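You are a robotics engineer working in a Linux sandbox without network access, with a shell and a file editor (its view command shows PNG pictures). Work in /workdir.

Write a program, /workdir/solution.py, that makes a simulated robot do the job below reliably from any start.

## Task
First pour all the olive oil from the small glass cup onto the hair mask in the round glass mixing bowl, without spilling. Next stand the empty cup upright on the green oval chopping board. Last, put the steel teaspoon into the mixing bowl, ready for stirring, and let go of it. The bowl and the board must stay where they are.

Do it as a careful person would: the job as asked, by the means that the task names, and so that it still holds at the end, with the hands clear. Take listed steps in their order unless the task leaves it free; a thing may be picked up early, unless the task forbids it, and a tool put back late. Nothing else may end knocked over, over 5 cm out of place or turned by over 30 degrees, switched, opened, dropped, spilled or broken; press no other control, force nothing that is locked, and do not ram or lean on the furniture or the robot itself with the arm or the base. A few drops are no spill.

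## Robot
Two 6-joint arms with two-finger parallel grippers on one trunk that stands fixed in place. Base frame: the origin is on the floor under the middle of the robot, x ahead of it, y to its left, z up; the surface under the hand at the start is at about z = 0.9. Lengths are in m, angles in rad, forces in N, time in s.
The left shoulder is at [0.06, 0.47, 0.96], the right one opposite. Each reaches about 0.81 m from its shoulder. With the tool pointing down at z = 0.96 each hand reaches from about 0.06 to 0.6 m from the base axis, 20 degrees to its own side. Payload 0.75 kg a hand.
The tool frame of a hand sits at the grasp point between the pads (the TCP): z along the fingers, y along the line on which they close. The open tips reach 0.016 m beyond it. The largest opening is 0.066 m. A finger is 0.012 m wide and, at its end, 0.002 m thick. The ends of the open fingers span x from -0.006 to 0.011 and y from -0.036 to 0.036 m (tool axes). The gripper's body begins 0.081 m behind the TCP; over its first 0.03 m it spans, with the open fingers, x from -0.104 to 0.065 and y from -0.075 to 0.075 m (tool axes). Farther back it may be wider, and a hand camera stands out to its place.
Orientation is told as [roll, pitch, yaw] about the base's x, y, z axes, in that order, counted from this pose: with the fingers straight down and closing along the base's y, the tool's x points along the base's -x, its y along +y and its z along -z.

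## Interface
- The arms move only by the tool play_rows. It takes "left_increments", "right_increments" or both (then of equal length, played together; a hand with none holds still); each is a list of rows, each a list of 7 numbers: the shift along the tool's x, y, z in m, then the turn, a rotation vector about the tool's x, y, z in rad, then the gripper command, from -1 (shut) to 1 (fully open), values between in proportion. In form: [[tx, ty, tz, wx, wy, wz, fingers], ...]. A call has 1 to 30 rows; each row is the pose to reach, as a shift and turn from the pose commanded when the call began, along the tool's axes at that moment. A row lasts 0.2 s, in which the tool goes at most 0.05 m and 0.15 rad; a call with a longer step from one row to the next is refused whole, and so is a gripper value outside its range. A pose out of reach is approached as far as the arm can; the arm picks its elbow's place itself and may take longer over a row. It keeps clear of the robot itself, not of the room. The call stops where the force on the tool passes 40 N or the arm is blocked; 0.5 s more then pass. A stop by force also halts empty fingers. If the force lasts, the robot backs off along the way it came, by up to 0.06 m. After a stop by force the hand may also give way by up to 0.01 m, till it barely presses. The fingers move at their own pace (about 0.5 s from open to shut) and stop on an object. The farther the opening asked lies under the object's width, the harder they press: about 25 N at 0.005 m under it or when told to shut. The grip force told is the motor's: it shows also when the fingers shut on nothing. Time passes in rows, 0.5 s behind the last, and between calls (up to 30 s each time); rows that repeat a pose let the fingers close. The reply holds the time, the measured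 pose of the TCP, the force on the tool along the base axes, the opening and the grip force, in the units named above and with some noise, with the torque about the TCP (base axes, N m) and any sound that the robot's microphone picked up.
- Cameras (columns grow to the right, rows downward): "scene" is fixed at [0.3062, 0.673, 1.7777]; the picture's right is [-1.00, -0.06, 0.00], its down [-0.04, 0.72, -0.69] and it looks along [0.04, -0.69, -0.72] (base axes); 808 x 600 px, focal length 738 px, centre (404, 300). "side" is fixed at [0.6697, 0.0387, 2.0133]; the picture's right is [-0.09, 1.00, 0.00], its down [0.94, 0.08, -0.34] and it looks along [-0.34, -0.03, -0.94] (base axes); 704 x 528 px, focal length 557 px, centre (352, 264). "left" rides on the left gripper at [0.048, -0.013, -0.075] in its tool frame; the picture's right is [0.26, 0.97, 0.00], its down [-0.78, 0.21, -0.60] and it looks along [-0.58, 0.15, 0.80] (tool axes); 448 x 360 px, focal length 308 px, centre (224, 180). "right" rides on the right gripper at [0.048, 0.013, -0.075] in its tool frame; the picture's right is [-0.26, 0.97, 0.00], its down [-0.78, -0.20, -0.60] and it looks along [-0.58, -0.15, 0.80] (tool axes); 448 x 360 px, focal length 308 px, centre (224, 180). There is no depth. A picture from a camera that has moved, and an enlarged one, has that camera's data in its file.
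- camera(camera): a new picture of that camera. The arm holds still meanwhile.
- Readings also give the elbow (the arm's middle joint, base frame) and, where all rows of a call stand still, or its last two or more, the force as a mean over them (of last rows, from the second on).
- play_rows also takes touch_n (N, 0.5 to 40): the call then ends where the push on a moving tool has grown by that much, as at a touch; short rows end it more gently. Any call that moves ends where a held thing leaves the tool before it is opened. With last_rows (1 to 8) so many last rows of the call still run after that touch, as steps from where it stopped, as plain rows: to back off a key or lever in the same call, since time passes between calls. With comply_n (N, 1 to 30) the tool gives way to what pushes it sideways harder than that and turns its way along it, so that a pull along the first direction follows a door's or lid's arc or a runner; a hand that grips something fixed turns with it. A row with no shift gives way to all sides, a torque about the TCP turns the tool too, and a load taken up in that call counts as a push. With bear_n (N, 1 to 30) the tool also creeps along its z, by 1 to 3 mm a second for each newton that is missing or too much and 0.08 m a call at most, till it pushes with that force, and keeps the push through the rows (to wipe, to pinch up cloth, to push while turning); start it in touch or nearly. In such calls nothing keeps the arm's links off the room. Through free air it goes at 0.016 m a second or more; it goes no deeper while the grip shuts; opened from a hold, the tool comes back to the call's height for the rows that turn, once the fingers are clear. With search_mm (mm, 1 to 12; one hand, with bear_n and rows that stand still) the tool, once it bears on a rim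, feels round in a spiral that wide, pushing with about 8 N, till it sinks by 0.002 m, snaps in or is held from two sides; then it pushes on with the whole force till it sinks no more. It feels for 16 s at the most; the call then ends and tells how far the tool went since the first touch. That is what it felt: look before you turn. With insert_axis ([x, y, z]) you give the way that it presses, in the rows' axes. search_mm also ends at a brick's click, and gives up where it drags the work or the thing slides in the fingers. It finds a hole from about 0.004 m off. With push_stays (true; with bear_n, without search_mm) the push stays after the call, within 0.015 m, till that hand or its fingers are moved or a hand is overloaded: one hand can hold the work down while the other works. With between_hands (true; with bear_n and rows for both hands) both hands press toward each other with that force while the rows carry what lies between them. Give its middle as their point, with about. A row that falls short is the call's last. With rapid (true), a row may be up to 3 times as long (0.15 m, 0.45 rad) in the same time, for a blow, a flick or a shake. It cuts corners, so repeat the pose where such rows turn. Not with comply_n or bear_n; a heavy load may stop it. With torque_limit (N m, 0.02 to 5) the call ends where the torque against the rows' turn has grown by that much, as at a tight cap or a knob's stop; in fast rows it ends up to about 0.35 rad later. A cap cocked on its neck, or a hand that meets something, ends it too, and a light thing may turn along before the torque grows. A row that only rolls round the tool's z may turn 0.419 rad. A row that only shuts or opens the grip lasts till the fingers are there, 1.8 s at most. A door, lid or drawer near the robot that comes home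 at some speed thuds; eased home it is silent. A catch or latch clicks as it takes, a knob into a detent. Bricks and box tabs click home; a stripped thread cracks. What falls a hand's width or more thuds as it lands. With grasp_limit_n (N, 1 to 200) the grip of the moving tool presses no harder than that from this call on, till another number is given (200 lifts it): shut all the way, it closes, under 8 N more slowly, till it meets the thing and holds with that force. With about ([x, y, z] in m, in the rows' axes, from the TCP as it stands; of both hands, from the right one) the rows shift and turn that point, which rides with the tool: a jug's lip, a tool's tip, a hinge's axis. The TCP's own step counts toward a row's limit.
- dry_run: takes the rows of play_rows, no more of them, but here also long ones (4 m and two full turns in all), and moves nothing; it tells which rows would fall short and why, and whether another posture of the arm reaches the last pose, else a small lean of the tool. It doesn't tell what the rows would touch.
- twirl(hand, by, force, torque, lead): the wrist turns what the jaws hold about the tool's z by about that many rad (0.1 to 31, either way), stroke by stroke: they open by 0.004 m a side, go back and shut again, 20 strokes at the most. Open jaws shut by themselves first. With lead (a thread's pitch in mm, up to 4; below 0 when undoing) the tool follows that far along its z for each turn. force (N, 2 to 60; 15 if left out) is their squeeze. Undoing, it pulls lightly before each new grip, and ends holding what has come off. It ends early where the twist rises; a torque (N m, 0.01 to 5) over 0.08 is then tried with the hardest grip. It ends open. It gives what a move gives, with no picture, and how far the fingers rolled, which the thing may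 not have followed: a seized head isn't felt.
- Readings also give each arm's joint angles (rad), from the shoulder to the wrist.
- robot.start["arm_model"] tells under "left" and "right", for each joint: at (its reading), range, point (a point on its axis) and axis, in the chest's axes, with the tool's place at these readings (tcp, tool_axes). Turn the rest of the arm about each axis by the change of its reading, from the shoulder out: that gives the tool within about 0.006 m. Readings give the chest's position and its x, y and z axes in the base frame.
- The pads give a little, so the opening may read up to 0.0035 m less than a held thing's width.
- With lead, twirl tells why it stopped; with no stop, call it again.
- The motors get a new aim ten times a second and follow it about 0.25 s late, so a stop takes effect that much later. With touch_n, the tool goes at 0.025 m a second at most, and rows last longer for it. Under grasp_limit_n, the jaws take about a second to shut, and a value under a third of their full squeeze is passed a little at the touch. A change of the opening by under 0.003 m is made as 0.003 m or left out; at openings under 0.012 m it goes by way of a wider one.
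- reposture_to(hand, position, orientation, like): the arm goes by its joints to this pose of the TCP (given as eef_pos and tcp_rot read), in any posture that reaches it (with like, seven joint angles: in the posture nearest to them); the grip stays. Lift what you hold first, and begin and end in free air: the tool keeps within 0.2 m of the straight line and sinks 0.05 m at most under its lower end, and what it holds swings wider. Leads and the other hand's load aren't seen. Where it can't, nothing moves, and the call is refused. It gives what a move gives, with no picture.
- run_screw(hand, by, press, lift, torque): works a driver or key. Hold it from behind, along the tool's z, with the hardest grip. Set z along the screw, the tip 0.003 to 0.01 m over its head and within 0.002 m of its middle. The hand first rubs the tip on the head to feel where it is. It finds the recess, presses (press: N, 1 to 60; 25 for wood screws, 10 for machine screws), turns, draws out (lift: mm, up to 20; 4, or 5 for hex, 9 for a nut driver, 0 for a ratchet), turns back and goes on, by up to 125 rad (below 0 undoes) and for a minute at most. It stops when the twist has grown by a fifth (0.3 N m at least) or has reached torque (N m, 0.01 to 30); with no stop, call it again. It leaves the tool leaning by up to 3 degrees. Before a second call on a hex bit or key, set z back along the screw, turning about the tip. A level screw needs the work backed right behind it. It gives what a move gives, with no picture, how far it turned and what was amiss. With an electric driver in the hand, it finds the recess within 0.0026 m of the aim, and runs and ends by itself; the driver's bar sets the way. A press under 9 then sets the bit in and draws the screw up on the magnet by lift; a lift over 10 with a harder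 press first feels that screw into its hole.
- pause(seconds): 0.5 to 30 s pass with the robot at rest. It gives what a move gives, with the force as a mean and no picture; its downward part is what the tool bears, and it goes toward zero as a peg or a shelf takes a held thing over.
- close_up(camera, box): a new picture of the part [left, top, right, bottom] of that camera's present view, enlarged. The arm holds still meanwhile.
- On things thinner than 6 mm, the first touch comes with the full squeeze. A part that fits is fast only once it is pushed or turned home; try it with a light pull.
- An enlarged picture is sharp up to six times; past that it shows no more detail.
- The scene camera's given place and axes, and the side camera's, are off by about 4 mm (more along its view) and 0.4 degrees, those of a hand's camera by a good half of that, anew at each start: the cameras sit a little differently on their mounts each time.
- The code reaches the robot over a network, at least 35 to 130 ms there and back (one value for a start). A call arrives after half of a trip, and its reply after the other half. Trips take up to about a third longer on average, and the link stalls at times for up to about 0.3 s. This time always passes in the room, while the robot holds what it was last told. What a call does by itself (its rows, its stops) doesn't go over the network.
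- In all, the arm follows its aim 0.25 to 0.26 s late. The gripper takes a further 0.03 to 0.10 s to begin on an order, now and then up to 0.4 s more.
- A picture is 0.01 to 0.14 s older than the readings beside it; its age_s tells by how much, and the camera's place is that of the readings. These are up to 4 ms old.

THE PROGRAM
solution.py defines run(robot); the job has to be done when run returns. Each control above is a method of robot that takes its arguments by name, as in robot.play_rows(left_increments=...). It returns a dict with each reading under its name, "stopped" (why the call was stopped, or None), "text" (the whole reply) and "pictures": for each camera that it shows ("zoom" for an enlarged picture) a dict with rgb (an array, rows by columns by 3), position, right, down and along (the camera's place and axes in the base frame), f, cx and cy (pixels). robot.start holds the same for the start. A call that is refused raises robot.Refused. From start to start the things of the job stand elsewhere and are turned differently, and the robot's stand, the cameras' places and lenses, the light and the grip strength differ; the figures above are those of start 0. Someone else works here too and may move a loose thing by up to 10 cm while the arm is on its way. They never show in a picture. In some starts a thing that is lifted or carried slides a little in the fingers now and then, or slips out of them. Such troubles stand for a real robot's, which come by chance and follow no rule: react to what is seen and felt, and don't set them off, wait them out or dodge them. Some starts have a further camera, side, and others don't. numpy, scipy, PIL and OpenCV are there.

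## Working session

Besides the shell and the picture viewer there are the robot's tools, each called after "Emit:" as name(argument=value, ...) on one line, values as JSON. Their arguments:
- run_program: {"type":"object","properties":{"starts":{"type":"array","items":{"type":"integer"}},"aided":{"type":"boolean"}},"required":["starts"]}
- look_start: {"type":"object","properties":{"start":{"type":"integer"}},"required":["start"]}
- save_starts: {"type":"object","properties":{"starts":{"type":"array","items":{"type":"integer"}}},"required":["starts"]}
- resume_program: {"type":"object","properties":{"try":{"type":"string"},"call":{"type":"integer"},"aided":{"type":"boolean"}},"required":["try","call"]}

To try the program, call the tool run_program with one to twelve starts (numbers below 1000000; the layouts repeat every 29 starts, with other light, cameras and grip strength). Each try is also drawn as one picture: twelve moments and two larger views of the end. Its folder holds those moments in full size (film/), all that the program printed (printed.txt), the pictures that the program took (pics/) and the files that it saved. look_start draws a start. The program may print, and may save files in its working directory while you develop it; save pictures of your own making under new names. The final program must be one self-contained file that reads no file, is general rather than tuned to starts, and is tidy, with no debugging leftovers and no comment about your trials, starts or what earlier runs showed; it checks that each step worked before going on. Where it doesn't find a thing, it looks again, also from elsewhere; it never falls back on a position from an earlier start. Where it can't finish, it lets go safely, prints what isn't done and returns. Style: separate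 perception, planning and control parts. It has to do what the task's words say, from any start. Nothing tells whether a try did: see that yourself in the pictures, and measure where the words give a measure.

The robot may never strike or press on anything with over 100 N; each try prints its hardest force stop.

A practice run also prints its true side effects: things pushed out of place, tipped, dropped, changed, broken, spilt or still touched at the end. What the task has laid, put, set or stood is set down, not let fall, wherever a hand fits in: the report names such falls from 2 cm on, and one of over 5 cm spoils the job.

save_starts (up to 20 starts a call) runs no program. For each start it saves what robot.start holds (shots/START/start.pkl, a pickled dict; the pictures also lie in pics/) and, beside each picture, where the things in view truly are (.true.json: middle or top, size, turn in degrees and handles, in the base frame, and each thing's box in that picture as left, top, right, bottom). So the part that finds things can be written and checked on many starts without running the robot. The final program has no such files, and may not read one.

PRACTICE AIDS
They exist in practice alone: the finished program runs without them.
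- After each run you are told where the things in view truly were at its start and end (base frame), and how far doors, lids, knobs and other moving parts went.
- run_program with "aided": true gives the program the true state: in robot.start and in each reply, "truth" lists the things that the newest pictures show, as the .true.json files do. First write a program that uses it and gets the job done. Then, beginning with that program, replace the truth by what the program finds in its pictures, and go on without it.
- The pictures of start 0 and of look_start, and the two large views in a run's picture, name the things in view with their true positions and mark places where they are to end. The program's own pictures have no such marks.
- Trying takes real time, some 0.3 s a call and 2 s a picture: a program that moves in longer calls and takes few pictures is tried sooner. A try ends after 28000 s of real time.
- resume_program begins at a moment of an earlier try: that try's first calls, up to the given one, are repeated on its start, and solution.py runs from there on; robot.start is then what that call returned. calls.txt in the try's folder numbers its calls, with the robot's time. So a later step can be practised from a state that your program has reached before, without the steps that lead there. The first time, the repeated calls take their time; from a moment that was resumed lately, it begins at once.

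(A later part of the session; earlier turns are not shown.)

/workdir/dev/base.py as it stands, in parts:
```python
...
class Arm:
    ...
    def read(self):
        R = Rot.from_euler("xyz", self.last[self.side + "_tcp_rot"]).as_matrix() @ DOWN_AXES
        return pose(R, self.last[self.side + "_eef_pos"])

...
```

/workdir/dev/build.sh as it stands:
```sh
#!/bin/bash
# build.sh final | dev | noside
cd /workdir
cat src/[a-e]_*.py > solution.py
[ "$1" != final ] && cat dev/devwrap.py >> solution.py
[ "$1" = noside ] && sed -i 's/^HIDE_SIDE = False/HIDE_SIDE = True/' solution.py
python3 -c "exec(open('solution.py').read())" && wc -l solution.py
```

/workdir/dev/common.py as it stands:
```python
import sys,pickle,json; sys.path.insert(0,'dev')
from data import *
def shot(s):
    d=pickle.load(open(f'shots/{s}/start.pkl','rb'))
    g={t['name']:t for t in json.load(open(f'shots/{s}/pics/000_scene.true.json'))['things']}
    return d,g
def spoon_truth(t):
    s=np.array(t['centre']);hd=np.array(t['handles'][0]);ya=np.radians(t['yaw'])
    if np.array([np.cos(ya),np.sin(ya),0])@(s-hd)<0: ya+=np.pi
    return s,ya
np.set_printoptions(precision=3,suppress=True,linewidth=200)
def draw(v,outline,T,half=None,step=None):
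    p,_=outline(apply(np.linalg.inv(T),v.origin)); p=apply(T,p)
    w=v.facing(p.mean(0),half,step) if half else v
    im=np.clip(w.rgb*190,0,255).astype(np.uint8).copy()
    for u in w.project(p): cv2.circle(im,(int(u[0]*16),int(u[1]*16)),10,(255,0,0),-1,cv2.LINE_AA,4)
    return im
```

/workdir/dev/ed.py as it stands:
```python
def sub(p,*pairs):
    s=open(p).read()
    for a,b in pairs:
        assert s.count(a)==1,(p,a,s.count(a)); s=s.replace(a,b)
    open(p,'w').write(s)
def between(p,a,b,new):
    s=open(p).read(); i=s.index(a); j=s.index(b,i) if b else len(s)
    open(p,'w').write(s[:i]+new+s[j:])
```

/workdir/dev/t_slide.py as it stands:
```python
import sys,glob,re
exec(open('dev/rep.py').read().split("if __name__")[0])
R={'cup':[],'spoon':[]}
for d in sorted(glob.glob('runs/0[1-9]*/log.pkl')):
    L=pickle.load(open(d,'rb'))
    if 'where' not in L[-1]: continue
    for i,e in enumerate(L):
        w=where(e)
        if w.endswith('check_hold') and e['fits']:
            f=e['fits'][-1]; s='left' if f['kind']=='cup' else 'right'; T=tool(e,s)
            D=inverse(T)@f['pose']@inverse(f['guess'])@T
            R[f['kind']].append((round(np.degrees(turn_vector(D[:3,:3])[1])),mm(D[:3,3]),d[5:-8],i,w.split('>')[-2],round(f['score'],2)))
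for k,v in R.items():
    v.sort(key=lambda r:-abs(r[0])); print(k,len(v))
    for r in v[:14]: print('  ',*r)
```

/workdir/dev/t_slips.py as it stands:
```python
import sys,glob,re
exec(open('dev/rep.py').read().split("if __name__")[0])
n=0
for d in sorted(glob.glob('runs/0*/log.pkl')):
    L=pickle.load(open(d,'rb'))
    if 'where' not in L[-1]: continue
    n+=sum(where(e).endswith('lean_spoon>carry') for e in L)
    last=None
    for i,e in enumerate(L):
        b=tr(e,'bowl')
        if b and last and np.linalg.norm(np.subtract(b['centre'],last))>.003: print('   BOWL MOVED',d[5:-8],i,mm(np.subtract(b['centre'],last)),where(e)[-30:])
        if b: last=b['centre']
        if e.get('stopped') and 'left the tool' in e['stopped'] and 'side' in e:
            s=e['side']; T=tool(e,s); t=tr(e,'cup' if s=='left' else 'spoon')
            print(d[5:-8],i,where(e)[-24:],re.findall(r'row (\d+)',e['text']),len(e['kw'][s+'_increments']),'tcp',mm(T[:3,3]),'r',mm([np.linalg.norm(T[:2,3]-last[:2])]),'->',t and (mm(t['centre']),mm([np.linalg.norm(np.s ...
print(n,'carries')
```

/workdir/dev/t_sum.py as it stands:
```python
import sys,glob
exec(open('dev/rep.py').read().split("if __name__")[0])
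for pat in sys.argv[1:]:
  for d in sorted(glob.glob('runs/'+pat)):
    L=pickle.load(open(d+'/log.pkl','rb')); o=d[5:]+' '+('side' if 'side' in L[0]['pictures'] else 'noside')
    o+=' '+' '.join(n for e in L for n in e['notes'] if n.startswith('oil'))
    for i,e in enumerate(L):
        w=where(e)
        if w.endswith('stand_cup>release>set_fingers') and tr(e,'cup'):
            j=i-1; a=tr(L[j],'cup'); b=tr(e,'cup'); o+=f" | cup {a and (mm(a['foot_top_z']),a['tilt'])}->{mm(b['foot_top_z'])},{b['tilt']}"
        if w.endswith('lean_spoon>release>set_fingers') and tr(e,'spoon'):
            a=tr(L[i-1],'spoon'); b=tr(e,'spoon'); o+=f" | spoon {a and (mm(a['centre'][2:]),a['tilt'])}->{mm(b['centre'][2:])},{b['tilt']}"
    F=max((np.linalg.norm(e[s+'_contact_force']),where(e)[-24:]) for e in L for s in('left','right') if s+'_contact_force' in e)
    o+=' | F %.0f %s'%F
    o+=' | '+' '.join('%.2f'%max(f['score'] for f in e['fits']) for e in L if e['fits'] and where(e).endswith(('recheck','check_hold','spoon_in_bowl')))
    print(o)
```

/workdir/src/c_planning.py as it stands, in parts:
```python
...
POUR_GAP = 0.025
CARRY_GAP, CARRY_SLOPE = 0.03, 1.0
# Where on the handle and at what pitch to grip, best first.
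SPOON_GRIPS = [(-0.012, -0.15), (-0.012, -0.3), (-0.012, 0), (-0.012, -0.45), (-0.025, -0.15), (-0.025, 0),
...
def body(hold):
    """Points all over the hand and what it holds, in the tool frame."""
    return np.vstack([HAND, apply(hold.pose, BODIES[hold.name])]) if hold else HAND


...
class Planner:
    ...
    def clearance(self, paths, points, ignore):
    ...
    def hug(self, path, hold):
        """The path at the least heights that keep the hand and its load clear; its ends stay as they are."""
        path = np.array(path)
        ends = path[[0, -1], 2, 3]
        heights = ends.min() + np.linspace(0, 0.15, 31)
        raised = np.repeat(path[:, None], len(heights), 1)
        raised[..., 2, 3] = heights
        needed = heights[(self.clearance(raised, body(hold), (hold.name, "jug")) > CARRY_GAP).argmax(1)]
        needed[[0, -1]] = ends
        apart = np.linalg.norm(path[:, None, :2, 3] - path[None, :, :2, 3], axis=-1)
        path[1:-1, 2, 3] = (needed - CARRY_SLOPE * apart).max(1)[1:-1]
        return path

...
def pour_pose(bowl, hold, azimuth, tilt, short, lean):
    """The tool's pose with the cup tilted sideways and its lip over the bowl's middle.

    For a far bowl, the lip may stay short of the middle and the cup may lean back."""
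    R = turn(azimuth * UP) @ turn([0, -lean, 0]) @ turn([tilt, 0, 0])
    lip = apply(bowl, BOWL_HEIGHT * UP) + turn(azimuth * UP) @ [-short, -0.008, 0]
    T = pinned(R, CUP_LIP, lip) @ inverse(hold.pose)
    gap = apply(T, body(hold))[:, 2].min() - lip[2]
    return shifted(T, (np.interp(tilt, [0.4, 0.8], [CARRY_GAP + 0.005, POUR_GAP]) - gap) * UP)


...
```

```bash
cd /workdir; sed -i "s/T=tool(e,s)/T=tool([x for x in L[:i+1] if s+'_tcp_rot' in x][-1],s)/" dev/t_slide.py; python3 dev/t_slide.py
```

```text
cup 95
   -12 [-1 0 2] 022_start102 17 take_cup 0.25
   -12 [-1 -1 -1] 022_start105 17 take_cup 0.26
   -11 [-7 1 -1] 012_start25 18 take_cup 0.27
   -11 [-2 -1 2] 024_start106 43 pour_oil 0.32
   9 [-2 1 0] 018_start0 22 tip_cup 0.28
   -9 [1 0 -1] 024_start102 19 take_cup 0.24
   -8 [-2 0 1] 012_start23 39 pour_oil 0.31
   -8 [-1 -1 1] 018_start44 41 pour_oil 0.31
   -8 [-4 1 0] 022_start104 22 tip_cup 0.27
   -7 [-7 0 -3] 012_start23 20 take_cup 0.28
   -7 [-4 2 0] 021_start65 22 take_cup 0.28
   -7 [-1 0 -4] 024_start103 20 take_cup 0.3
   -6 [-3 -2 1] 012_start27 17 take_cup 0.25
   -6 [0 0 -1] 012_start28 38 pour_oil 0.27
spoon 121
   58 [11 0 -4] 012_start23 97 take_spoon 0.25
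   -25 [-9 1 1] 022_start106 145 take_spoon 0.21
   22 [9 0 1] 019_start47 26 take_spoon 0.37
   -17 [6 -2 0] 019_start47 334 take_spoon 0.31
   17 [-6 0 -1] 020_start46 305 take_spoon 0.27
   -17 [4 -2 0] 020_start47 38 take_spoon 0.31
   -16 [5 1 0] 019_start45 237 take_spoon 0.19
   15 [-1 -1 -2] 020_start49 323 take_spoon 0.31
   -15 [-2 -2 1] 027_start106 154 take_spoon 0.29
   13 [-4 1 0] 012_start28 141 take_spoon 0.23
   13 [0 -1 0] 020_start45 43 take_spoon 0.29
   -13 [1 -2 0] 020_start47 166 take_spoon 0.34
   12 [5 -2 0] 019_start47 102 take_spoon 0.37
   -12 [4 1 2] 020_start49 467 take_spoon 0.3
```

```bash
cd /workdir; python3 - <<'E'
exec(open('dev/ed.py').read())
sub('src/c_planning.py',
('''CARRY_GAP, CARRY_SLOPE = 0.03, 1.0
''','''CARRY_GAPS = {"cup": 0.03, "spoon": 0.048}  # they allow for the thing drooping in the fingers
CARRY_SLOPE = 1.0
'''),
('''        needed = heights[(self.clearance(raised, body(hold), (hold.name, "jug")) > CARRY_GAP).argmax(1)]
''','''        clear = self.clearance(raised, body(hold), (hold.name, "jug")) > CARRY_GAPS[hold.name]
        needed = heights[clear.argmax(1)]
'''),
('[CARRY_GAP + 0.005, POUR_GAP]','[CARRY_GAPS["cup"] + 0.005, POUR_GAP]'),
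('heights = ends.min() + np.linspace(0, 0.15, 31)','heights = ends.min() + np.linspace(0, 0.18, 37)'))
E
python3 dev/t_plan.py | awk -F'|' '{print substr($1,1,3) $4}' | cut -c1-100
```

```text
0 p room 1.8 clr 44 low 51/98/123 dq 0.14 1.5s
1 p room 1.3 clr 44 low 51/103/123 dq 0.13 1.5s
2 p room 1.5 clr 44 low 51/111/123 dq 0.14 1.5s
3 p room 1.4 clr 36 low 99/116/124 dq 0.10 1.5s
4 p room 0.9 clr 44 low 49/72/122 dq 0.13 1.5s
5 p room 1.6 clr 45 low 99/117/124 dq 0.11 1.5s
6 p room 1.1 clr 45 low 83/108/122 dq 0.09 1.4s
7 p room 0.9 clr 44 low 51/78/122 dq 0.11 1.4s
8 p room 0.9 clr 44 low 51/95/123 dq 0.12 1.4s
9 p room 1.8 clr 32 low 51/90/122 dq 0.10 1.4s
10  room 1.6 clr 38 low 99/119/124 dq 0.11 1.4s
11  room 1.3 clr 44 low 51/105/123 dq 0.14 1.4s
12  room 1.7 clr 44 low 65/106/123 dq 0.13 1.4s
13  room 0.8 clr 44 low 49/76/122 dq 0.11 1.4s
14  room 0.9 clr 44 low 71/94/123 dq 0.11 1.5s
15  room 1.9 clr 35 low 51/91/123 dq 0.13 1.4s
16  room 1.1 clr 23 low 84/112/123 dq 0.10 1.5s
17  room 1.4 clr 44 low 51/109/123 dq 0.14 1.5s
18  room 1.7 clr 44 low 51/111/124 dq 0.12 1.6s
19  room 1.7 clr 44 low 68/112/123 dq 0.13 1.5s
20  room 0.9 clr 44 low 51/87/122 dq 0.12 1.6s
21  room 1.7 clr 44 low 56/102/123 dq 0.13 1.5s
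22  room 1.1 clr 44 low 98/112/123 dq 0.13 1.5s
23  room 1.8 clr 44 low 49/72/123 dq 0.13 1.5s
24  room 1.2 clr 44 low 51/110/123 dq 0.14 1.5s
25  room 1.4 clr 23 low 51/103/122 dq 0.18 1.5s
26  room 1.1 clr 44 low 51/110/123 dq 0.14 1.6s
27  room 1.7 clr 44 low 73/114/123 dq 0.12 1.6s
28  room 1.1 clr 45 low 72/106/122 dq 0.09 1.6s
```

```bash
cd /workdir; dev/build.sh noside
```

```text
1224 solution.py
```

Emit:
run_program(starts=[110,111,112,113,114,115,116,117,118,119], aided=true)

```text
start 110: the program ran to its end; ended at 175 s after 119 calls; force stops 0; side effects: none; picture: runs/028_start110/film.png
truly, at the start (base frame, m): small glass cup middle [0.511, 0.069, 0.925], turned 2.0 degrees; glass mixing bowl middle [0.344, 0.006, 0.936], turned -11.0 degrees; green chopping board top [0.485, 0.29, 0.905], turned 0.0 degrees; teaspoon middle [0.45, -0.312, 0.907], turned 94.0 degrees; probe thermometer middle [0.525, -0.59, 0.907], turned -90.0 degrees; oval chopping board middle [0.47, 0.288, 0.902], turned 0.0 degrees; piece of avocado middle [0.571, 0.566, 0.917], turned -150.0 degrees; inner ring knob middle [0.621, -0.394, 0.958], turned to 0.0 degrees (shut 0.0, open 150.0); piece of avocado middle [0.565, 0.613, 0.915], turned -70.0 degrees; side plate middle [0.6, 0.59, 0.91], turned -90.0 degrees; piece of avocado middle [0.605, 0.595, 0.917], turned -15.0 degrees; piece of avocado middle [0.622, 0.555, 0.917], turned 60.0 degrees; outer ring knob middle [0.591, -0.692, 0.958], turned to 0.0 degrees (shut 0.0, open 150.0); piece of avocado middle [0.614, 0.633, 0.919], turned 140.0 degrees; piece of avocado middle [0.646, 0.585, 0.917], turned -80.0 degrees
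truly, at the end (base frame, m): small glass cup middle [0.466, 0.288, 0.93], turned -13.0 degrees; glass mixing bowl middle [0.344, 0.006, 0.936], turned -11.0 degrees; green chopping board top [0.485, 0.29, 0.905], turned 0.0 degrees; teaspoon middle [0.365, 0.037, 0.947], turned -125.0 degrees; probe thermometer middle [0.525, -0.59, 0.907], turned -90.0 degrees; oval chopping board middle [0.47, 0.288, 0.902], turned 0.0 degrees; piece of avocado middle [0.571, 0.566, 0.917], turned -150.0 degrees; inner ring knob middle [0.621, -0.394, 0.958], turned to 0.0 degrees (shut 0.0, open 150.0); piece of avocado middle [0.565, 0.613, 0.915], turned -70.0 degrees; side plate middle [0.6, 0.59, 0.91], turned -90.0 degrees; piece of avocado middle [0.605, 0.595, 0.917], turned -15.0 degrees; piece of avocado middle [0.622, 0.555, 0.917], turned 60.0 degrees; outer ring knob middle [0.591, -0.692, 0.958], turned to 0.0 degrees (shut 0.0, open 150.0); piece of avocado middle [0.614, 0.633, 0.919], turned 140.0 degrees
truly, parts that move: inner ring knob turns from 0 (shut) to 150 (open) degrees: 0 at the start, 0 to 0 on the way, 0 at the end; outer ring knob turns from 0 (shut) to 150 (open) degrees: 0 at the start, 0 to 0 on the way, 0 at the end
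Done: the oil is poured, the cup stands on the board, the teaspoon is in the bowl.

start 111: the program ran to its end; ended at 162 s after 113 calls; force stops 0; side effects: none; picture: runs/028_start111/film.png
truly, at the start (base frame, m): small glass cup middle [0.391, 0.166, 0.925], turned -49.0 degrees; glass mixing bowl middle [0.412, -0.02, 0.936], turned -24.0 degrees; green chopping board top [0.485, 0.39, 0.905], turned 0.0 degrees; teaspoon middle [0.401, -0.235, 0.907], turned 171.0 degrees; oval chopping board middle [0.47, 0.388, 0.902], turned 0.0 degrees; probe thermometer middle [0.525, -0.49, 0.907], turned -90.0 degrees; outer ring knob middle [0.591, -0.592, 0.958], turned to 0.0 degrees (shut 0.0, open 150.0); piece of avocado middle [0.571, 0.666, 0.917], turned -150.0 degrees; inner ring knob middle [0.621, -0.294, 0.958], turned to 0.0 degrees (shut 0.0, open 150.0); piece of avocado middle [0.565, 0.713, 0.915], turned -70.0 degrees; piece of avocado middle [0.622, 0.655, 0.917], turned 60.0 degrees; side plate middle [0.6, 0.69, 0.91], turned -90.0 degrees; piece of avocado middle [0.605, 0.695, 0.917], turned -15.0 degrees
truly, at the end (base frame, m): small glass cup middle [0.477, 0.396, 0.93], turned -27.0 degrees; glass mixing bowl middle [0.412, -0.02, 0.936], turned -24.0 degrees; green chopping board top [0.485, 0.39, 0.905], turned 0.0 degrees; teaspoon middle [0.429, 0.017, 0.948], turned -121.0 degrees; oval chopping board middle [0.47, 0.388, 0.902], turned 0.0 degrees; probe thermometer middle [0.525, -0.49, 0.907], turned -90.0 degrees; outer ring knob middle [0.591, -0.592, 0.958], turned to 0.0 degrees (shut 0.0, open 150.0); inner ring knob middle [0.621, -0.294, 0.958], turned to 0.0 degrees (shut 0.0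, open 150.0); piece of avocado middle [0.622, 0.655, 0.917], turned 60.0 degrees; side plate middle [0.6, 0.69, 0.91], turned -90.0 degrees
truly, parts that move: outer ring knob turns from 0 (shut) to 150 (open) degrees: 0 at the start, 0 to 0 on the way, 0 at the end; inner ring knob turns from 0 (shut) to 150 (open) degrees: 0 at the start, 0 to 0 on the way, 0 at the end; blender speed dial turns from 0 (shut) to 100 (open) degrees: 0 at the start, 0 to 0 on the way, 0 at the end
Done: the oil is poured, the cup stands on the board, the teaspoon is in the bowl.

start 112: the program ran to its end; ended at 164 s after 106 calls; force stops 0; side effects: none; picture: runs/028_start112/film.png
truly, at the start (base frame, m): small glass cup middle [0.515, 0.108, 0.925], turned 5.0 degrees; glass mixing bowl middle [0.45, -0.068, 0.936], turned 168.0 degrees; green chopping board top [0.535, 0.29, 0.905], turned 0.0 degrees; teaspoon middle [0.56, -0.285, 0.907], turned -91.0 degrees; probe thermometer middle [0.575, -0.59, 0.907], turned -90.0 degrees; oval chopping board middle [0.52, 0.288, 0.902], turned 0.0 degrees; piece of avocado middle [0.621, 0.566, 0.917], turned -150.0 degrees; piece of avocado middle [0.615, 0.613, 0.915], turned -70.0 degrees; inner ring knob middle [0.671, -0.394, 0.958], turned to 0.0 degrees (shut 0.0, open 150.0); side plate middle [0.65, 0.59, 0.91], turned -90.0 degrees; piece of avocado middle [0.655, 0.595, 0.917], turned -15.0 degrees; piece of avocado middle [0.672, 0.555, 0.917], turned 60.0 degrees
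truly, at the end (base frame, m): small glass cup middle [0.533, 0.273, 0.93], turned 34.0 degrees; glass mixing bowl middle [0.45, -0.068, 0.936], turned 168.0 degrees; green chopping board top [0.535, 0.29, 0.905], turned 0.0 degrees; teaspoon middle [0.478, -0.039, 0.948], turned -137.0 degrees; probe thermometer middle [0.575, -0.59, 0.907], turned -90.0 degrees; oval chopping board middle [0.52, 0.288, 0.902], turned 0.0 degrees; piece of avocado middle [0.621, 0.566, 0.917], turned -150.0 degrees; piece of avocado middle [0.615, 0.613, 0.915], turned -70.0 degrees; inner ring knob middle [0.671, -0.394, 0.958], turned to 0.0 degrees (shut 0.0, open 150.0); side plate middle [0.65, 0.59, 0.91], turned -90.0 degrees; piece of avocado middle [0.655, 0.595, 0.917], turned -15.0 degrees; piece of avocado middle [0.672, 0.555, 0.917], turned 60.0 degrees
truly, parts that move: inner ring knob turns from 0 (shut) to 150 (open) degrees: 0 at the start, 0 to 0 on the way, 0 at the end; blender speed dial turns from 0 (shut) to 100 (open) degrees: 0 at the start, 0 to 0 on the way, 0 at the end; blender drive coupling turns from 0 (shut) to 360 (open) degrees: -0 at the start, -0 to -0 on the way, -0 at the end; outer ring knob turns from 0 (shut) to 150 (open) degrees: 0 at the start, 0 to 0 on the way, 0 at the end
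Done: the oil is poured, the cup stands on the board, the teaspoon is in the bowl.

start 113: the program ran to its end; ended at 176 s after 128 calls; force stops 0; side effects: none; picture: runs/028_start113/film.png
truly, at the start (base frame, m): small glass cup middle [0.514, 0.112, 0.925], turned -9.0 degrees; glass mixing bowl middle [0.47, -0.05, 0.936], turned -90.0 degrees; green chopping board top [0.485, 0.29, 0.905], turned 0.0 degrees; teaspoon middle [0.296, -0.179, 0.907], turned 153.0 degrees; probe thermometer middle [0.525, -0.59, 0.907], turned -90.0 degrees; oval chopping board middle [0.47, 0.288, 0.902], turned 0.0 degrees; piece of avocado middle [0.571, 0.566, 0.917], turned -150.0 degrees; piece of avocado middle [0.565, 0.613, 0.915], turned -70.0 degrees; inner ring knob middle [0.621, -0.394, 0.958], turned to 0.0 degrees (shut 0.0, open 150.0); side plate middle [0.6, 0.59, 0.91], turned -90.0 degrees; piece of avocado middle [0.605, 0.595, 0.917], turned -15.0 degrees; piece of avocado middle [0.622, 0.555, 0.917], turned 60.0 degrees; outer ring knob middle [0.591, -0.692, 0.958], turned to 0.0 degrees (shut 0.0, open 150.0); piece of avocado middle [0.614, 0.633, 0.919], turned 140.0 degrees; piece of avocado middle [0.646, 0.585, 0.917], turned -80.0 degrees
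truly, at the end (base frame, m): small glass cup middle [0.488, 0.271, 0.93], turned 11.0 degrees; glass mixing bowl middle [0.47, -0.05, 0.936], turned -90.0 degrees; green chopping board top [0.485, 0.29, 0.905], turned 0.0 degrees; teaspoon middle [0.493, -0.021, 0.947], turned -136.0 degrees; probe thermometer middle [0.525, -0.59, 0.907], turned -90.0 degrees; oval chopping board middle [0.47, 0.288, 0.902], turned 0.0 degrees; inner ring knob middle [0.621, -0.394, 0.958], turned to 0.0 degrees (shut 0.0, open 150.0); side plate middle [0.6, 0.59, 0.91], turned -90.0 degrees; outer ring knob middle [0.591, -0.692, 0.958], turned to 0.0 degrees (shut 0.0, open 150.0)
truly, parts that move: inner ring knob turns from 0 (shut) to 150 (open) degrees: 0 at the start, 0 to 0 on the way, 0 at the end; outer ring knob turns from 0 (shut) to 150 (open) degrees: 0 at the start, 0 to 0 on the way, 0 at the end; blender speed dial turns from 0 (shut) to 100 (open) degrees: 0 at the start, 0 to 0 on the way, 0 at the end; right cupboard door turns from 0 (shut) to 108 (open) degrees: 0 at the start, 0 to 0 on the way, 0 at the end
Done: the oil is poured, the cup stands on the board, the teaspoon is in the bowl.

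start 114: the program ran to its end; ended at 167 s after 111 calls; force stops 0; side effects: none; picture: runs/028_start114/film.png
truly, at the start (base frame, m): small glass cup middle [0.531, 0.107, 0.925], turned -1.0 degrees; glass mixing bowl middle [0.391, -0.121, 0.936], turned 159.0 degrees; green chopping board top [0.485, 0.29, 0.905], turned 0.0 degrees; teaspoon middle [0.408, -0.321, 0.907], turned -126.0 degrees; probe thermometer middle [0.525, -0.59, 0.907], turned -90.0 degrees; oval chopping board middle [0.47, 0.288, 0.902], turned 0.0 degrees; piece of avocado middle [0.571, 0.566, 0.917], turned -150.0 degrees; inner ring knob middle [0.621, -0.394, 0.958], turned to 0.0 degrees (shut 0.0, open 150.0); piece of avocado middle [0.565, 0.613, 0.915], turned -70.0 degrees; side plate middle [0.6, 0.59, 0.91], turned -90.0 degrees; piece of avocado middle [0.605, 0.595, 0.917], turned -15.0 degrees; piece of avocado middle [0.622, 0.555, 0.917], turned 60.0 degrees; outer ring knob middle [0.591, -0.692, 0.958], turned to 0.0 degrees (shut 0.0, open 150.0); piece of avocado middle [0.614, 0.633, 0.919], turned 140.0 degrees; piece of avocado middle [0.646, 0.585, 0.917], turned -80.0 degrees
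truly, at the end (base frame, m): small glass cup middle [0.483, 0.288, 0.93], turned 16.0 degrees; glass mixing bowl middle [0.391, -0.121, 0.936], turned 159.0 degrees; green chopping board top [0.485, 0.29, 0.905], turned 0.0 degrees; teaspoon middle [0.419, -0.092, 0.948], turned -132.0 degrees; probe thermometer middle [0.525, -0.59, 0.907], turned -90.0 degrees; oval chopping board middle [0.47, 0.288, 0.902], turned 0.0 degrees; piece of avocado middle [0.571, 0.566, 0.917], turned -150.0 degrees; inner ring knob middle [0.621, -0.394, 0.958], turned to 0.0 degrees (shut 0.0, open 150.0); piece of avocado middle [0.565, 0.613, 0.915], turned -70.0 degrees; side plate middle [0.6, 0.59, 0.91], turned -90.0 degrees; piece of avocado middle [0.605, 0.595, 0.917], turned -15.0 degrees; piece of avocado middle [0.622, 0.555, 0.917], turned 60.0 degrees; outer ring knob middle [0.591, -0.692, 0.958], turned to 0.0 degrees (shut 0.0, open 150.0); piece of avocado middle [0.614, 0.633, 0.919], turned 140.0 degrees; piece of avocado middle [0.646, 0.585, 0.917], turned -80.0 degrees
truly, parts that move: inner ring knob turns from 0 (shut) to 150 (open) degrees: 0 at the start, 0 to 0 on the way, 0 at the end; outer ring knob turns from 0 (shut) to 150 (open) degrees: 0 at the start, 0 to 0 on the way, 0 at the end; blender speed dial turns from 0 (shut) to 100 (open) degrees: 0 at the start, 0 to 0 on the way, 0 at the end; blender drive coupling turns from 0 (shut) to 360 (open) degrees: -0 at the start, -0 to -0 on the way, -0 at the end
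Done: the oil is poured, the cup stands on the board, the teaspoon is in the bowl.

start 115: the program ran to its end; ended at 199 s after 143 calls; force stops 0; side effects: none; picture: runs/028_start115/film.png
truly, at the start (base frame, m): small glass cup middle [0.525, 0.165, 0.925], turned -105.0 degrees; glass mixing bowl middle [0.47, 0.0, 0.936], turned -90.0 degrees; green chopping board top [0.485, 0.34, 0.905], turned 0.0 degrees; teaspoon middle [0.359, -0.174, 0.907], turned -98.0 degrees; oval chopping board middle [0.47, 0.338, 0.902], turned 0.0 degrees; probe thermometer middle [0.525, -0.54, 0.907], turned -90.0 degrees; outer ring knob middle [0.591, -0.642, 0.958], turned to 0.0 degrees (shut 0.0, open 150.0); piece of avocado middle [0.571, 0.616, 0.917], turned -150.0 degrees; inner ring knob middle [0.621, -0.344, 0.958], turned to 0.0 degrees (shut 0.0, open 150.0); piece of avocado middle [0.565, 0.663, 0.915], turned -70.0 degrees; piece of avocado middle [0.622, 0.605, 0.917], turned 60.0 degrees; side plate middle [0.6, 0.64, 0.91], turned -90.0 degrees; piece of avocado middle [0.605, 0.645, 0.917], turned -15.0 degrees
truly, at the end (base frame, m): small glass cup middle [0.472, 0.329, 0.93], turned -100.0 degrees; glass mixing bowl middle [0.47, 0.0, 0.936], turned -90.0 degrees; green chopping board top [0.485, 0.34, 0.905], turned 0.0 degrees; teaspoon middle [0.481, 0.047, 0.95], turned -143.0 degrees; oval chopping board middle [0.47, 0.338, 0.902], turned 0.0 degrees; probe thermometer middle [0.525, -0.54, 0.907], turned -90.0 degrees; outer ring knob middle [0.591, -0.642, 0.958], turned to 0.0 degrees (shut 0.0, open 150.0); piece of avocado middle [0.571, 0.616, 0.917], turned -150.0 degrees; inner ring knob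 middle [0.621, -0.344, 0.958], turned to 0.0 degrees (shut 0.0, open 150.0); piece of avocado middle [0.565, 0.663, 0.915], turned -70.0 degrees; piece of avocado middle [0.622, 0.605, 0.917], turned 60.0 degrees; side plate middle [0.6, 0.64, 0.91], turned -90.0 degrees; piece of avocado middle [0.605, 0.645, 0.917], turned -15.0 degrees
truly, parts that move: outer ring knob turns from 0 (shut) to 150 (open) degrees: 0 at the start, 0 to 0 on the way, 0 at the end; inner ring knob turns from 0 (shut) to 150 (open) degrees: 0 at the start, 0 to 0 on the way, 0 at the end; blender speed dial turns from 0 (shut) to 100 (open) degrees: 0 at the start, 0 to 0 on the way, 0 at the end
trouble at 97 the spoon slipped out of the fingers
Done: the oil is poured, the cup stands on the board, the teaspoon is in the bowl.

start 116: the program ran to its end; ended at 169 s after 114 calls; force stops 0; side effects: none; picture: runs/028_start116/film.png
truly, at the start (base frame, m): small glass cup middle [0.392, 0.056, 0.925], turned -1.0 degrees; glass mixing bowl middle [0.424, -0.084, 0.936], turned 3.0 degrees; green chopping board top [0.485, 0.24, 0.905], turned 0.0 degrees; teaspoon middle [0.443, -0.383, 0.907], turned -7.0 degrees; probe thermometer middle [0.525, -0.64, 0.907], turned -90.0 degrees; piece of avocado middle [0.571, 0.516, 0.917], turned -150.0 degrees; piece of avocado middle [0.565, 0.563, 0.915], turned -70.0 degrees; inner ring knob middle [0.621, -0.444, 0.958], turned to 0.0 degrees (shut 0.0, open 150.0); oval chopping board middle [0.47, 0.238, 0.902], turned 0.0 degrees; piece of avocado middle [0.605, 0.545, 0.917], turned -15.0 degrees; side plate middle [0.6, 0.54, 0.91], turned -90.0 degrees; piece of avocado middle [0.622,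 0.505, 0.917], turned 60.0 degrees; piece of avocado middle [0.614, 0.583, 0.919], turned 140.0 degrees; piece of avocado middle [0.646, 0.535, 0.917], turned -80.0 degrees; slice of banana middle [0.554, 0.734, 0.915], turned 63.0 degrees; outer ring knob middle [0.591, -0.742, 0.958], turned to 0.0 degrees (shut 0.0, open 150.0)
truly, at the end (base frame, m): small glass cup middle [0.454, 0.225, 0.93], turned 16.0 degrees; glass mixing bowl middle [0.424, -0.084, 0.936], turned 3.0 degrees; green chopping board top [0.485, 0.24, 0.905], turned 0.0 degrees; teaspoon middle [0.445, -0.041, 0.95], turned -126.0 degrees; probe thermometer middle [0.525, -0.64, 0.907], turned -90.0 degrees; piece of avocado middle [0.571, 0.516, 0.917], turned -150.0 degrees; piece of avocado middle [0.565, 0.563, 0.915], turned -70.0 degrees; inner ring knob middle [0.621, -0.444, 0.958], turned to 0.0 degrees (shut 0.0, open 150.0); oval chopping board middle [0.47, 0.238, 0.902], turned 0.0 degrees; piece of avocado middle [0.605, 0.545, 0.917], turned -15.0 degrees; side plate middle [0.6, 0.54, 0.91], turned -90.0 degrees; piece of avocado middle [0.622, 0.505, 0.917], turned 60.0 degrees; piece of avocado middle [0.614, 0.583, 0.919], turned 140.0 degrees; piece of avocado middle [0.646, 0.535, 0.917], turned -80.0 degrees; outer ring knob middle [0.591, -0.742, 0.958], turned to 0.0 degrees (shut 0.0, open 150.0); slice of banana middle [0.554, 0.734, 0.915], turned 63.0 degrees
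truly, parts that move: inner ring knob turns from 0 (shut) to 150 (open) degrees: 0 at the start, 0 to 0 on the way, 0 at the end; outer ring knob turns from 0 (shut) to 150 (open) degrees: 0 at the start, 0 to 0 on the way, 0 at the end; blender speed dial turns from 0 (shut) to 100 (open) degrees: 0 at the start, 0 to 0 on the way, 0 at the end
Done: the oil is poured, the cup stands on the board, the teaspoon is in the bowl.

start 117: the program ran to its end; ended at 242 s after 178 calls; force stops 0; side effects: none; picture: runs/028_start117/film.png
truly, at the start (base frame, m): small glass cup middle [0.532, 0.1, 0.925], turned -113.0 degrees; glass mixing bowl middle [0.47, -0.05, 0.936], turned -90.0 degrees; green chopping board top [0.485, 0.29, 0.905], turned 0.0 degrees; teaspoon middle [0.325, -0.262, 0.907], turned 172.0 degrees; probe thermometer middle [0.525, -0.59, 0.907], turned -90.0 degrees; oval chopping board middle [0.47, 0.288, 0.902], turned 0.0 degrees; piece of avocado middle [0.571, 0.566, 0.917], turned -150.0 degrees; inner ring knob middle [0.621, -0.394, 0.958], turned to 0.0 degrees (shut 0.0, open 150.0); piece of avocado middle [0.565, 0.613, 0.915], turned -70.0 degrees; side plate middle [0.6, 0.59, 0.91], turned -90.0 degrees; piece of avocado middle [0.605, 0.595, 0.917], turned -15.0 degrees; piece of avocado middle [0.622, 0.555, 0.917], turned 60.0 degrees; outer ring knob middle [0.591, -0.692, 0.958], turned to 0.0 degrees (shut 0.0, open 150.0); piece of avocado middle [0.614, 0.633, 0.919], turned 140.0 degrees; piece of avocado middle [0.646, 0.585, 0.917], turned -80.0 degrees
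truly, at the end (base frame, m): small glass cup middle [0.462, 0.282, 0.93], turned -111.0 degrees; glass mixing bowl middle [0.47, -0.05, 0.936], turned -90.0 degrees; green chopping board top [0.485, 0.29, 0.905], turned 0.0 degrees; teaspoon middle [0.49, -0.022, 0.946], turned -140.0 degrees; probe thermometer middle [0.525, -0.59, 0.907], turned -90.0 degrees; oval chopping board middle [0.47, 0.288, 0.902], turned 0.0 degrees; piece of avocado middle [0.571, 0.566, 0.917], turned -150.0 degrees; inner ring knob middle [0.621, -0.394, 0.958], turned to 0.0 degrees (shut 0.0, open 150.0); piece of avocado middle [0.565, 0.613, 0.915], turned -70.0 degrees; side plate middle [0.6, 0.59, 0.91], turned -90.0 degrees; piece of avocado middle [0.605, 0.595, 0.917], turned -15.0 degrees; piece of avocado middle [0.622, 0.555, 0.917], turned 60.0 degrees; outer ring knob middle [0.591, -0.692, 0.958], turned to 0.0 degrees (shut 0.0, open 150.0); piece of avocado middle [0.614, 0.633, 0.919], turned 140.0 degrees; piece of avocado middle [0.646, 0.585, 0.917], turned -80.0 degrees
truly, parts that move: inner ring knob turns from 0 (shut) to 150 (open) degrees: 0 at the start, 0 to 0 on the way, 0 at the end; outer ring knob turns from 0 (shut) to 150 (open) degrees: 0 at the start, 0 to 0 on the way, 0 at the end; blender speed dial turns from 0 (shut) to 100 (open) degrees: 0 at the start, 0 to 0 on the way, 0 at the end; blender drive coupling turns from 0 (shut) to 360 (open) degrees: -0 at the start, -0 to -0 on the way, -0 at the end
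trouble at 104 the spoon slipped out of the fingers
Done: the oil is poured, the cup stands on the board, the teaspoon is in the bowl.

start 118: the program ran to its end; ended at 170 s after 114 calls; force stops 0; side effects: none; picture: runs/028_start118/film.png
truly, at the start (base frame, m): small glass cup middle [0.479, 0.155, 0.925], turned -63.0 degrees; glass mixing bowl middle [0.407, -0.024, 0.936], turned 85.0 degrees; green chopping board top [0.485, 0.34, 0.905], turned 0.0 degrees; teaspoon middle [0.326, -0.212, 0.907], turned 145.0 degrees; oval chopping board middle [0.47, 0.338, 0.902], turned 0.0 degrees; probe thermometer middle [0.525, -0.54, 0.907], turned -90.0 degrees; outer ring knob middle [0.591, -0.642, 0.958], turned to 0.0 degrees (shut 0.0, open 150.0); piece of avocado middle [0.571, 0.616, 0.917], turned -150.0 degrees; inner ring knob middle [0.621, -0.344, 0.958], turned to 0.0 degrees (shut 0.0, open 150.0); piece of avocado middle [0.565, 0.663, 0.915], turned -70.0 degrees; piece of avocado middle [0.622, 0.605, 0.917], turned 60.0 degrees; side plate middle [0.6, 0.64, 0.91], turned -90.0 degrees; piece of avocado middle [0.605, 0.645, 0.917], turned -15.0 degrees
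truly, at the end (base frame, m): small glass cup middle [0.455, 0.355, 0.93], turned -58.0 degrees; glass mixing bowl middle [0.407, -0.024, 0.936], turned 85.0 degrees; green chopping board top [0.485, 0.34, 0.905], turned 0.0 degrees; teaspoon middle [0.431, 0.008, 0.948], turned -130.0 degrees; probe thermometer middle [0.525, -0.54, 0.907], turned -90.0 degrees; oval chopping board middle [0.47, 0.338, 0.902], turned 0.0 degrees; outer ring knob middle [0.591, -0.642, 0.958], turned to 0.0 degrees (shut 0.0, open 150.0); inner ring knob middle [0.621, -0.344, 0.958], turned to 0.0 degrees (shut 0.0, open 150.0); piece of avocado middle [0.571, 0.616, 0.917], turned -150.0 degrees; piece of avocado middle [0.565, 0.663, 0.915], turned -70.0 degrees; piece of avocado middle [0.622, 0.605, 0.917], turned 60.0 degrees; side plate middle [0.6, 0.64, 0.91], turned -90.0 degrees; piece of avocado middle [0.605, 0.645, 0.917], turned -15.0 degrees
truly, parts that move: outer ring knob turns from 0 (shut) to 150 (open) degrees: 0 at the start, 0 to 0 on the way, 0 at the end; inner ring knob turns from 0 (shut) to 150 (open) degrees: 0 at the start, 0 to 0 on the way, 0 at the end; blender speed dial turns from 0 (shut) to 100 (open) degrees: 0 at the start, 0 to 0 on the way, 0 at the end
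Done: the oil is poured, the cup stands on the board, the teaspoon is in the bowl.

start 119: the program ran to its end; ended at 176 s after 107 calls; force stops 0; side effects: none; picture: runs/028_start119/film.png
truly, at the start (base frame, m): small glass cup middle [0.477, 0.103, 0.925], turned -108.0 degrees; glass mixing bowl middle [0.47, -0.05, 0.936], turned -90.0 degrees; green chopping board top [0.485, 0.29, 0.905], turned 0.0 degrees; teaspoon middle [0.482, -0.218, 0.907], turned -73.0 degrees; probe thermometer middle [0.525, -0.59, 0.907], turned -90.0 degrees; oval chopping board middle [0.47, 0.288, 0.902], turned 0.0 degrees; piece of avocado middle [0.571, 0.566, 0.917], turned -150.0 degrees; piece of avocado middle [0.565, 0.613, 0.915], turned -70.0 degrees; inner ring knob middle [0.621, -0.394, 0.958], turned to 0.0 degrees (shut 0.0, open 150.0); side plate middle [0.6, 0.59, 0.91], turned -90.0 degrees; piece of avocado middle [0.605, 0.595, 0.917], turned -15.0 degrees; piece of avocado middle [0.622, 0.555, 0.917], turned 60.0 degrees; outer ring knob middle [0.591, -0.692, 0.958], turned to 0.0 degrees (shut 0.0, open 150.0); piece of avocado middle [0.614, 0.633, 0.919], turned 140.0 degrees; piece of avocado middle [0.646, 0.585, 0.917], turned -80.0 degrees
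truly, at the end (base frame, m): small glass cup middle [0.477, 0.291, 0.93], turned -73.0 degrees; glass mixing bowl middle [0.47, -0.05, 0.936], turned -90.0 degrees; green chopping board top [0.485, 0.29, 0.905], turned 0.0 degrees; teaspoon middle [0.488, -0.025, 0.945], turned -137.0 degrees; probe thermometer middle [0.525, -0.59, 0.907], turned -90.0 degrees; oval chopping board middle [0.47, 0.288, 0.902], turned 0.0 degrees; piece of avocado middle [0.571, 0.566, 0.917], turned -150.0 degrees; inner ring knob middle [0.621, -0.394, 0.958], turned to 0.0 degrees (shut 0.0, open 150.0); piece of avocado middle [0.565, 0.613, 0.915], turned -70.0 degrees; side plate middle [0.6, 0.59, 0.91], turned -90.0 degrees; piece of avocado middle [0.605, 0.595, 0.917], turned -15.0 degrees; piece of avocado middle [0.622, 0.555, 0.917], turned 60.0 degrees; outer ring knob middle [0.591, -0.692, 0.958], turned to 0.0 degrees (shut 0.0, open 150.0); piece of avocado middle [0.614, 0.633, 0.919], turned 140.0 degrees; piece of avocado middle [0.646, 0.585, 0.917], turned -80.0 degrees
truly, parts that move: inner ring knob turns from 0 (shut) to 150 (open) degrees: 0 at the start, 0 to 0 on the way, 0 at the end; outer ring knob turns from 0 (shut) to 150 (open) degrees: 0 at the start, 0 to 0 on the way, 0 at the end; blender speed dial turns from 0 (shut) to 100 (open) degrees: 0 at the start, 0 to 0 on the way, 0 at the end; blender drive coupling turns from 0 (shut) to 360 (open) degrees: -0 at the start, -0 to -0 on the way, -0 at the end
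Done: the oil is poured, the cup stands on the board, the teaspoon is in the bowl.
```

```bash
cd /workdir; python3 dev/t_sum.py '028_*' | cut -c1-260; python3 dev/t_slips.py | grep 028_
```

```text
028_start110 side oil 0.01 | cup ('[902 962]', 6)->[905 956],0 | spoon ('[962]', 49)->[947],38 | F 29 ring_cup_over_bowl>carry | 0.21 0.21 0.25 0.27 0.23 0.29 0.20 0.19 0.36 0.37 0.27
028_start111 side oil 0.00 | cup ('[903 963]', 6)->[905 956],0 | spoon ('[958]', 43)->[948],39 | F 29 pour_oil>tip_cup | 0.26 0.24 0.23 0.23 0.26 0.30 0.22 0.22 0.39 0.40 0.22
028_start112 side oil 0.00 | cup ('[897 978]', 25)->[897 978],22 | spoon ('[961]', 43)->[948],39 | F 30 on>approach_spoon>travel | 0.18 0.16 0.26 0.20 0.18 0.20 0.16 0.17 0.41 0.37 0.25
028_start113 side oil 0.01 | cup ('[884 995]', 42)->[901 968],11 | spoon ('[961]', 51)->[947],38 | F 28 pour_oil>tip_cup | 0.19 0.24 0.26 0.23 0.15 0.22 0.20 0.16 0.34 0.37 0.24
028_start114 side oil 0.00 | cup ('[904 959]', 2)->[905 956],0 | spoon ('[958]', 49)->[948],39 | F 27 ring_cup_over_bowl>carry | 0.20 0.22 0.23 0.22 0.21 0.22 0.17 0.17 0.41 0.37 0.26
028_start115 side oil 0.00 | cup ('[904 957]', 1)->[905 956],0 | spoon ('[954]', 50)->[950],90 | F 30 ring_cup_over_bowl>carry | 0.20 0.21 0.22 0.23 0.27 0.26 0.17 0.18 0.23 0.20 0.15 0.17 0.34 0.34 0.23
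028_start116 side oil 0.00 | cup ('[905 956]', 0)->[905 956],0 | spoon ('[966]', 42)->[950],41 | F 30 ring_cup_over_bowl>carry | 0.27 0.24 0.25 0.29 0.25 0.27 0.31 0.30 0.35 0.37 0.25
028_start117 side oil 0.00 | cup ('[903 960]', 3)->[905 956],0 | spoon ('[964]', 50)->[946],37 | F 31 pour_oil>tip_cup | 0.19 0.22 0.21 0.26 0.26 0.26 0.20 0.20 0.37 0.23 0.19 0.18 0.21 0.31 0.40 0.24
028_start118 side oil 0.00 | cup ('[903 960]', 3)->[905 956],0 | spoon ('[964]', 48)->[948],39 | F 29 pour_oil>tip_cup | 0.16 0.20 0.24 0.30 0.28 0.29 0.16 0.20 0.38 0.40 0.25
028_start119 side oil 0.02 | cup ('[899 972]', 15)->[902 965],8 | spoon ('[964]', 40)->[945],35 | F 31 ring_cup_over_bowl>carry | 0.18 0.21 0.24 0.22 0.23 0.24 0.17 0.19 0.29 0.39 0.24
028_start115 97 on>take_spoon>rise>reach ['1'] 2 tcp [359 -166 948] r [199] -> ('[362 -170 907]', '[201]', 13)
028_start117 104 t_spoon>lean_spoon>carry ['8'] 24 tcp [367 -221 992] r [200] -> ('[367 -241 907]', '[217]', 18)
```

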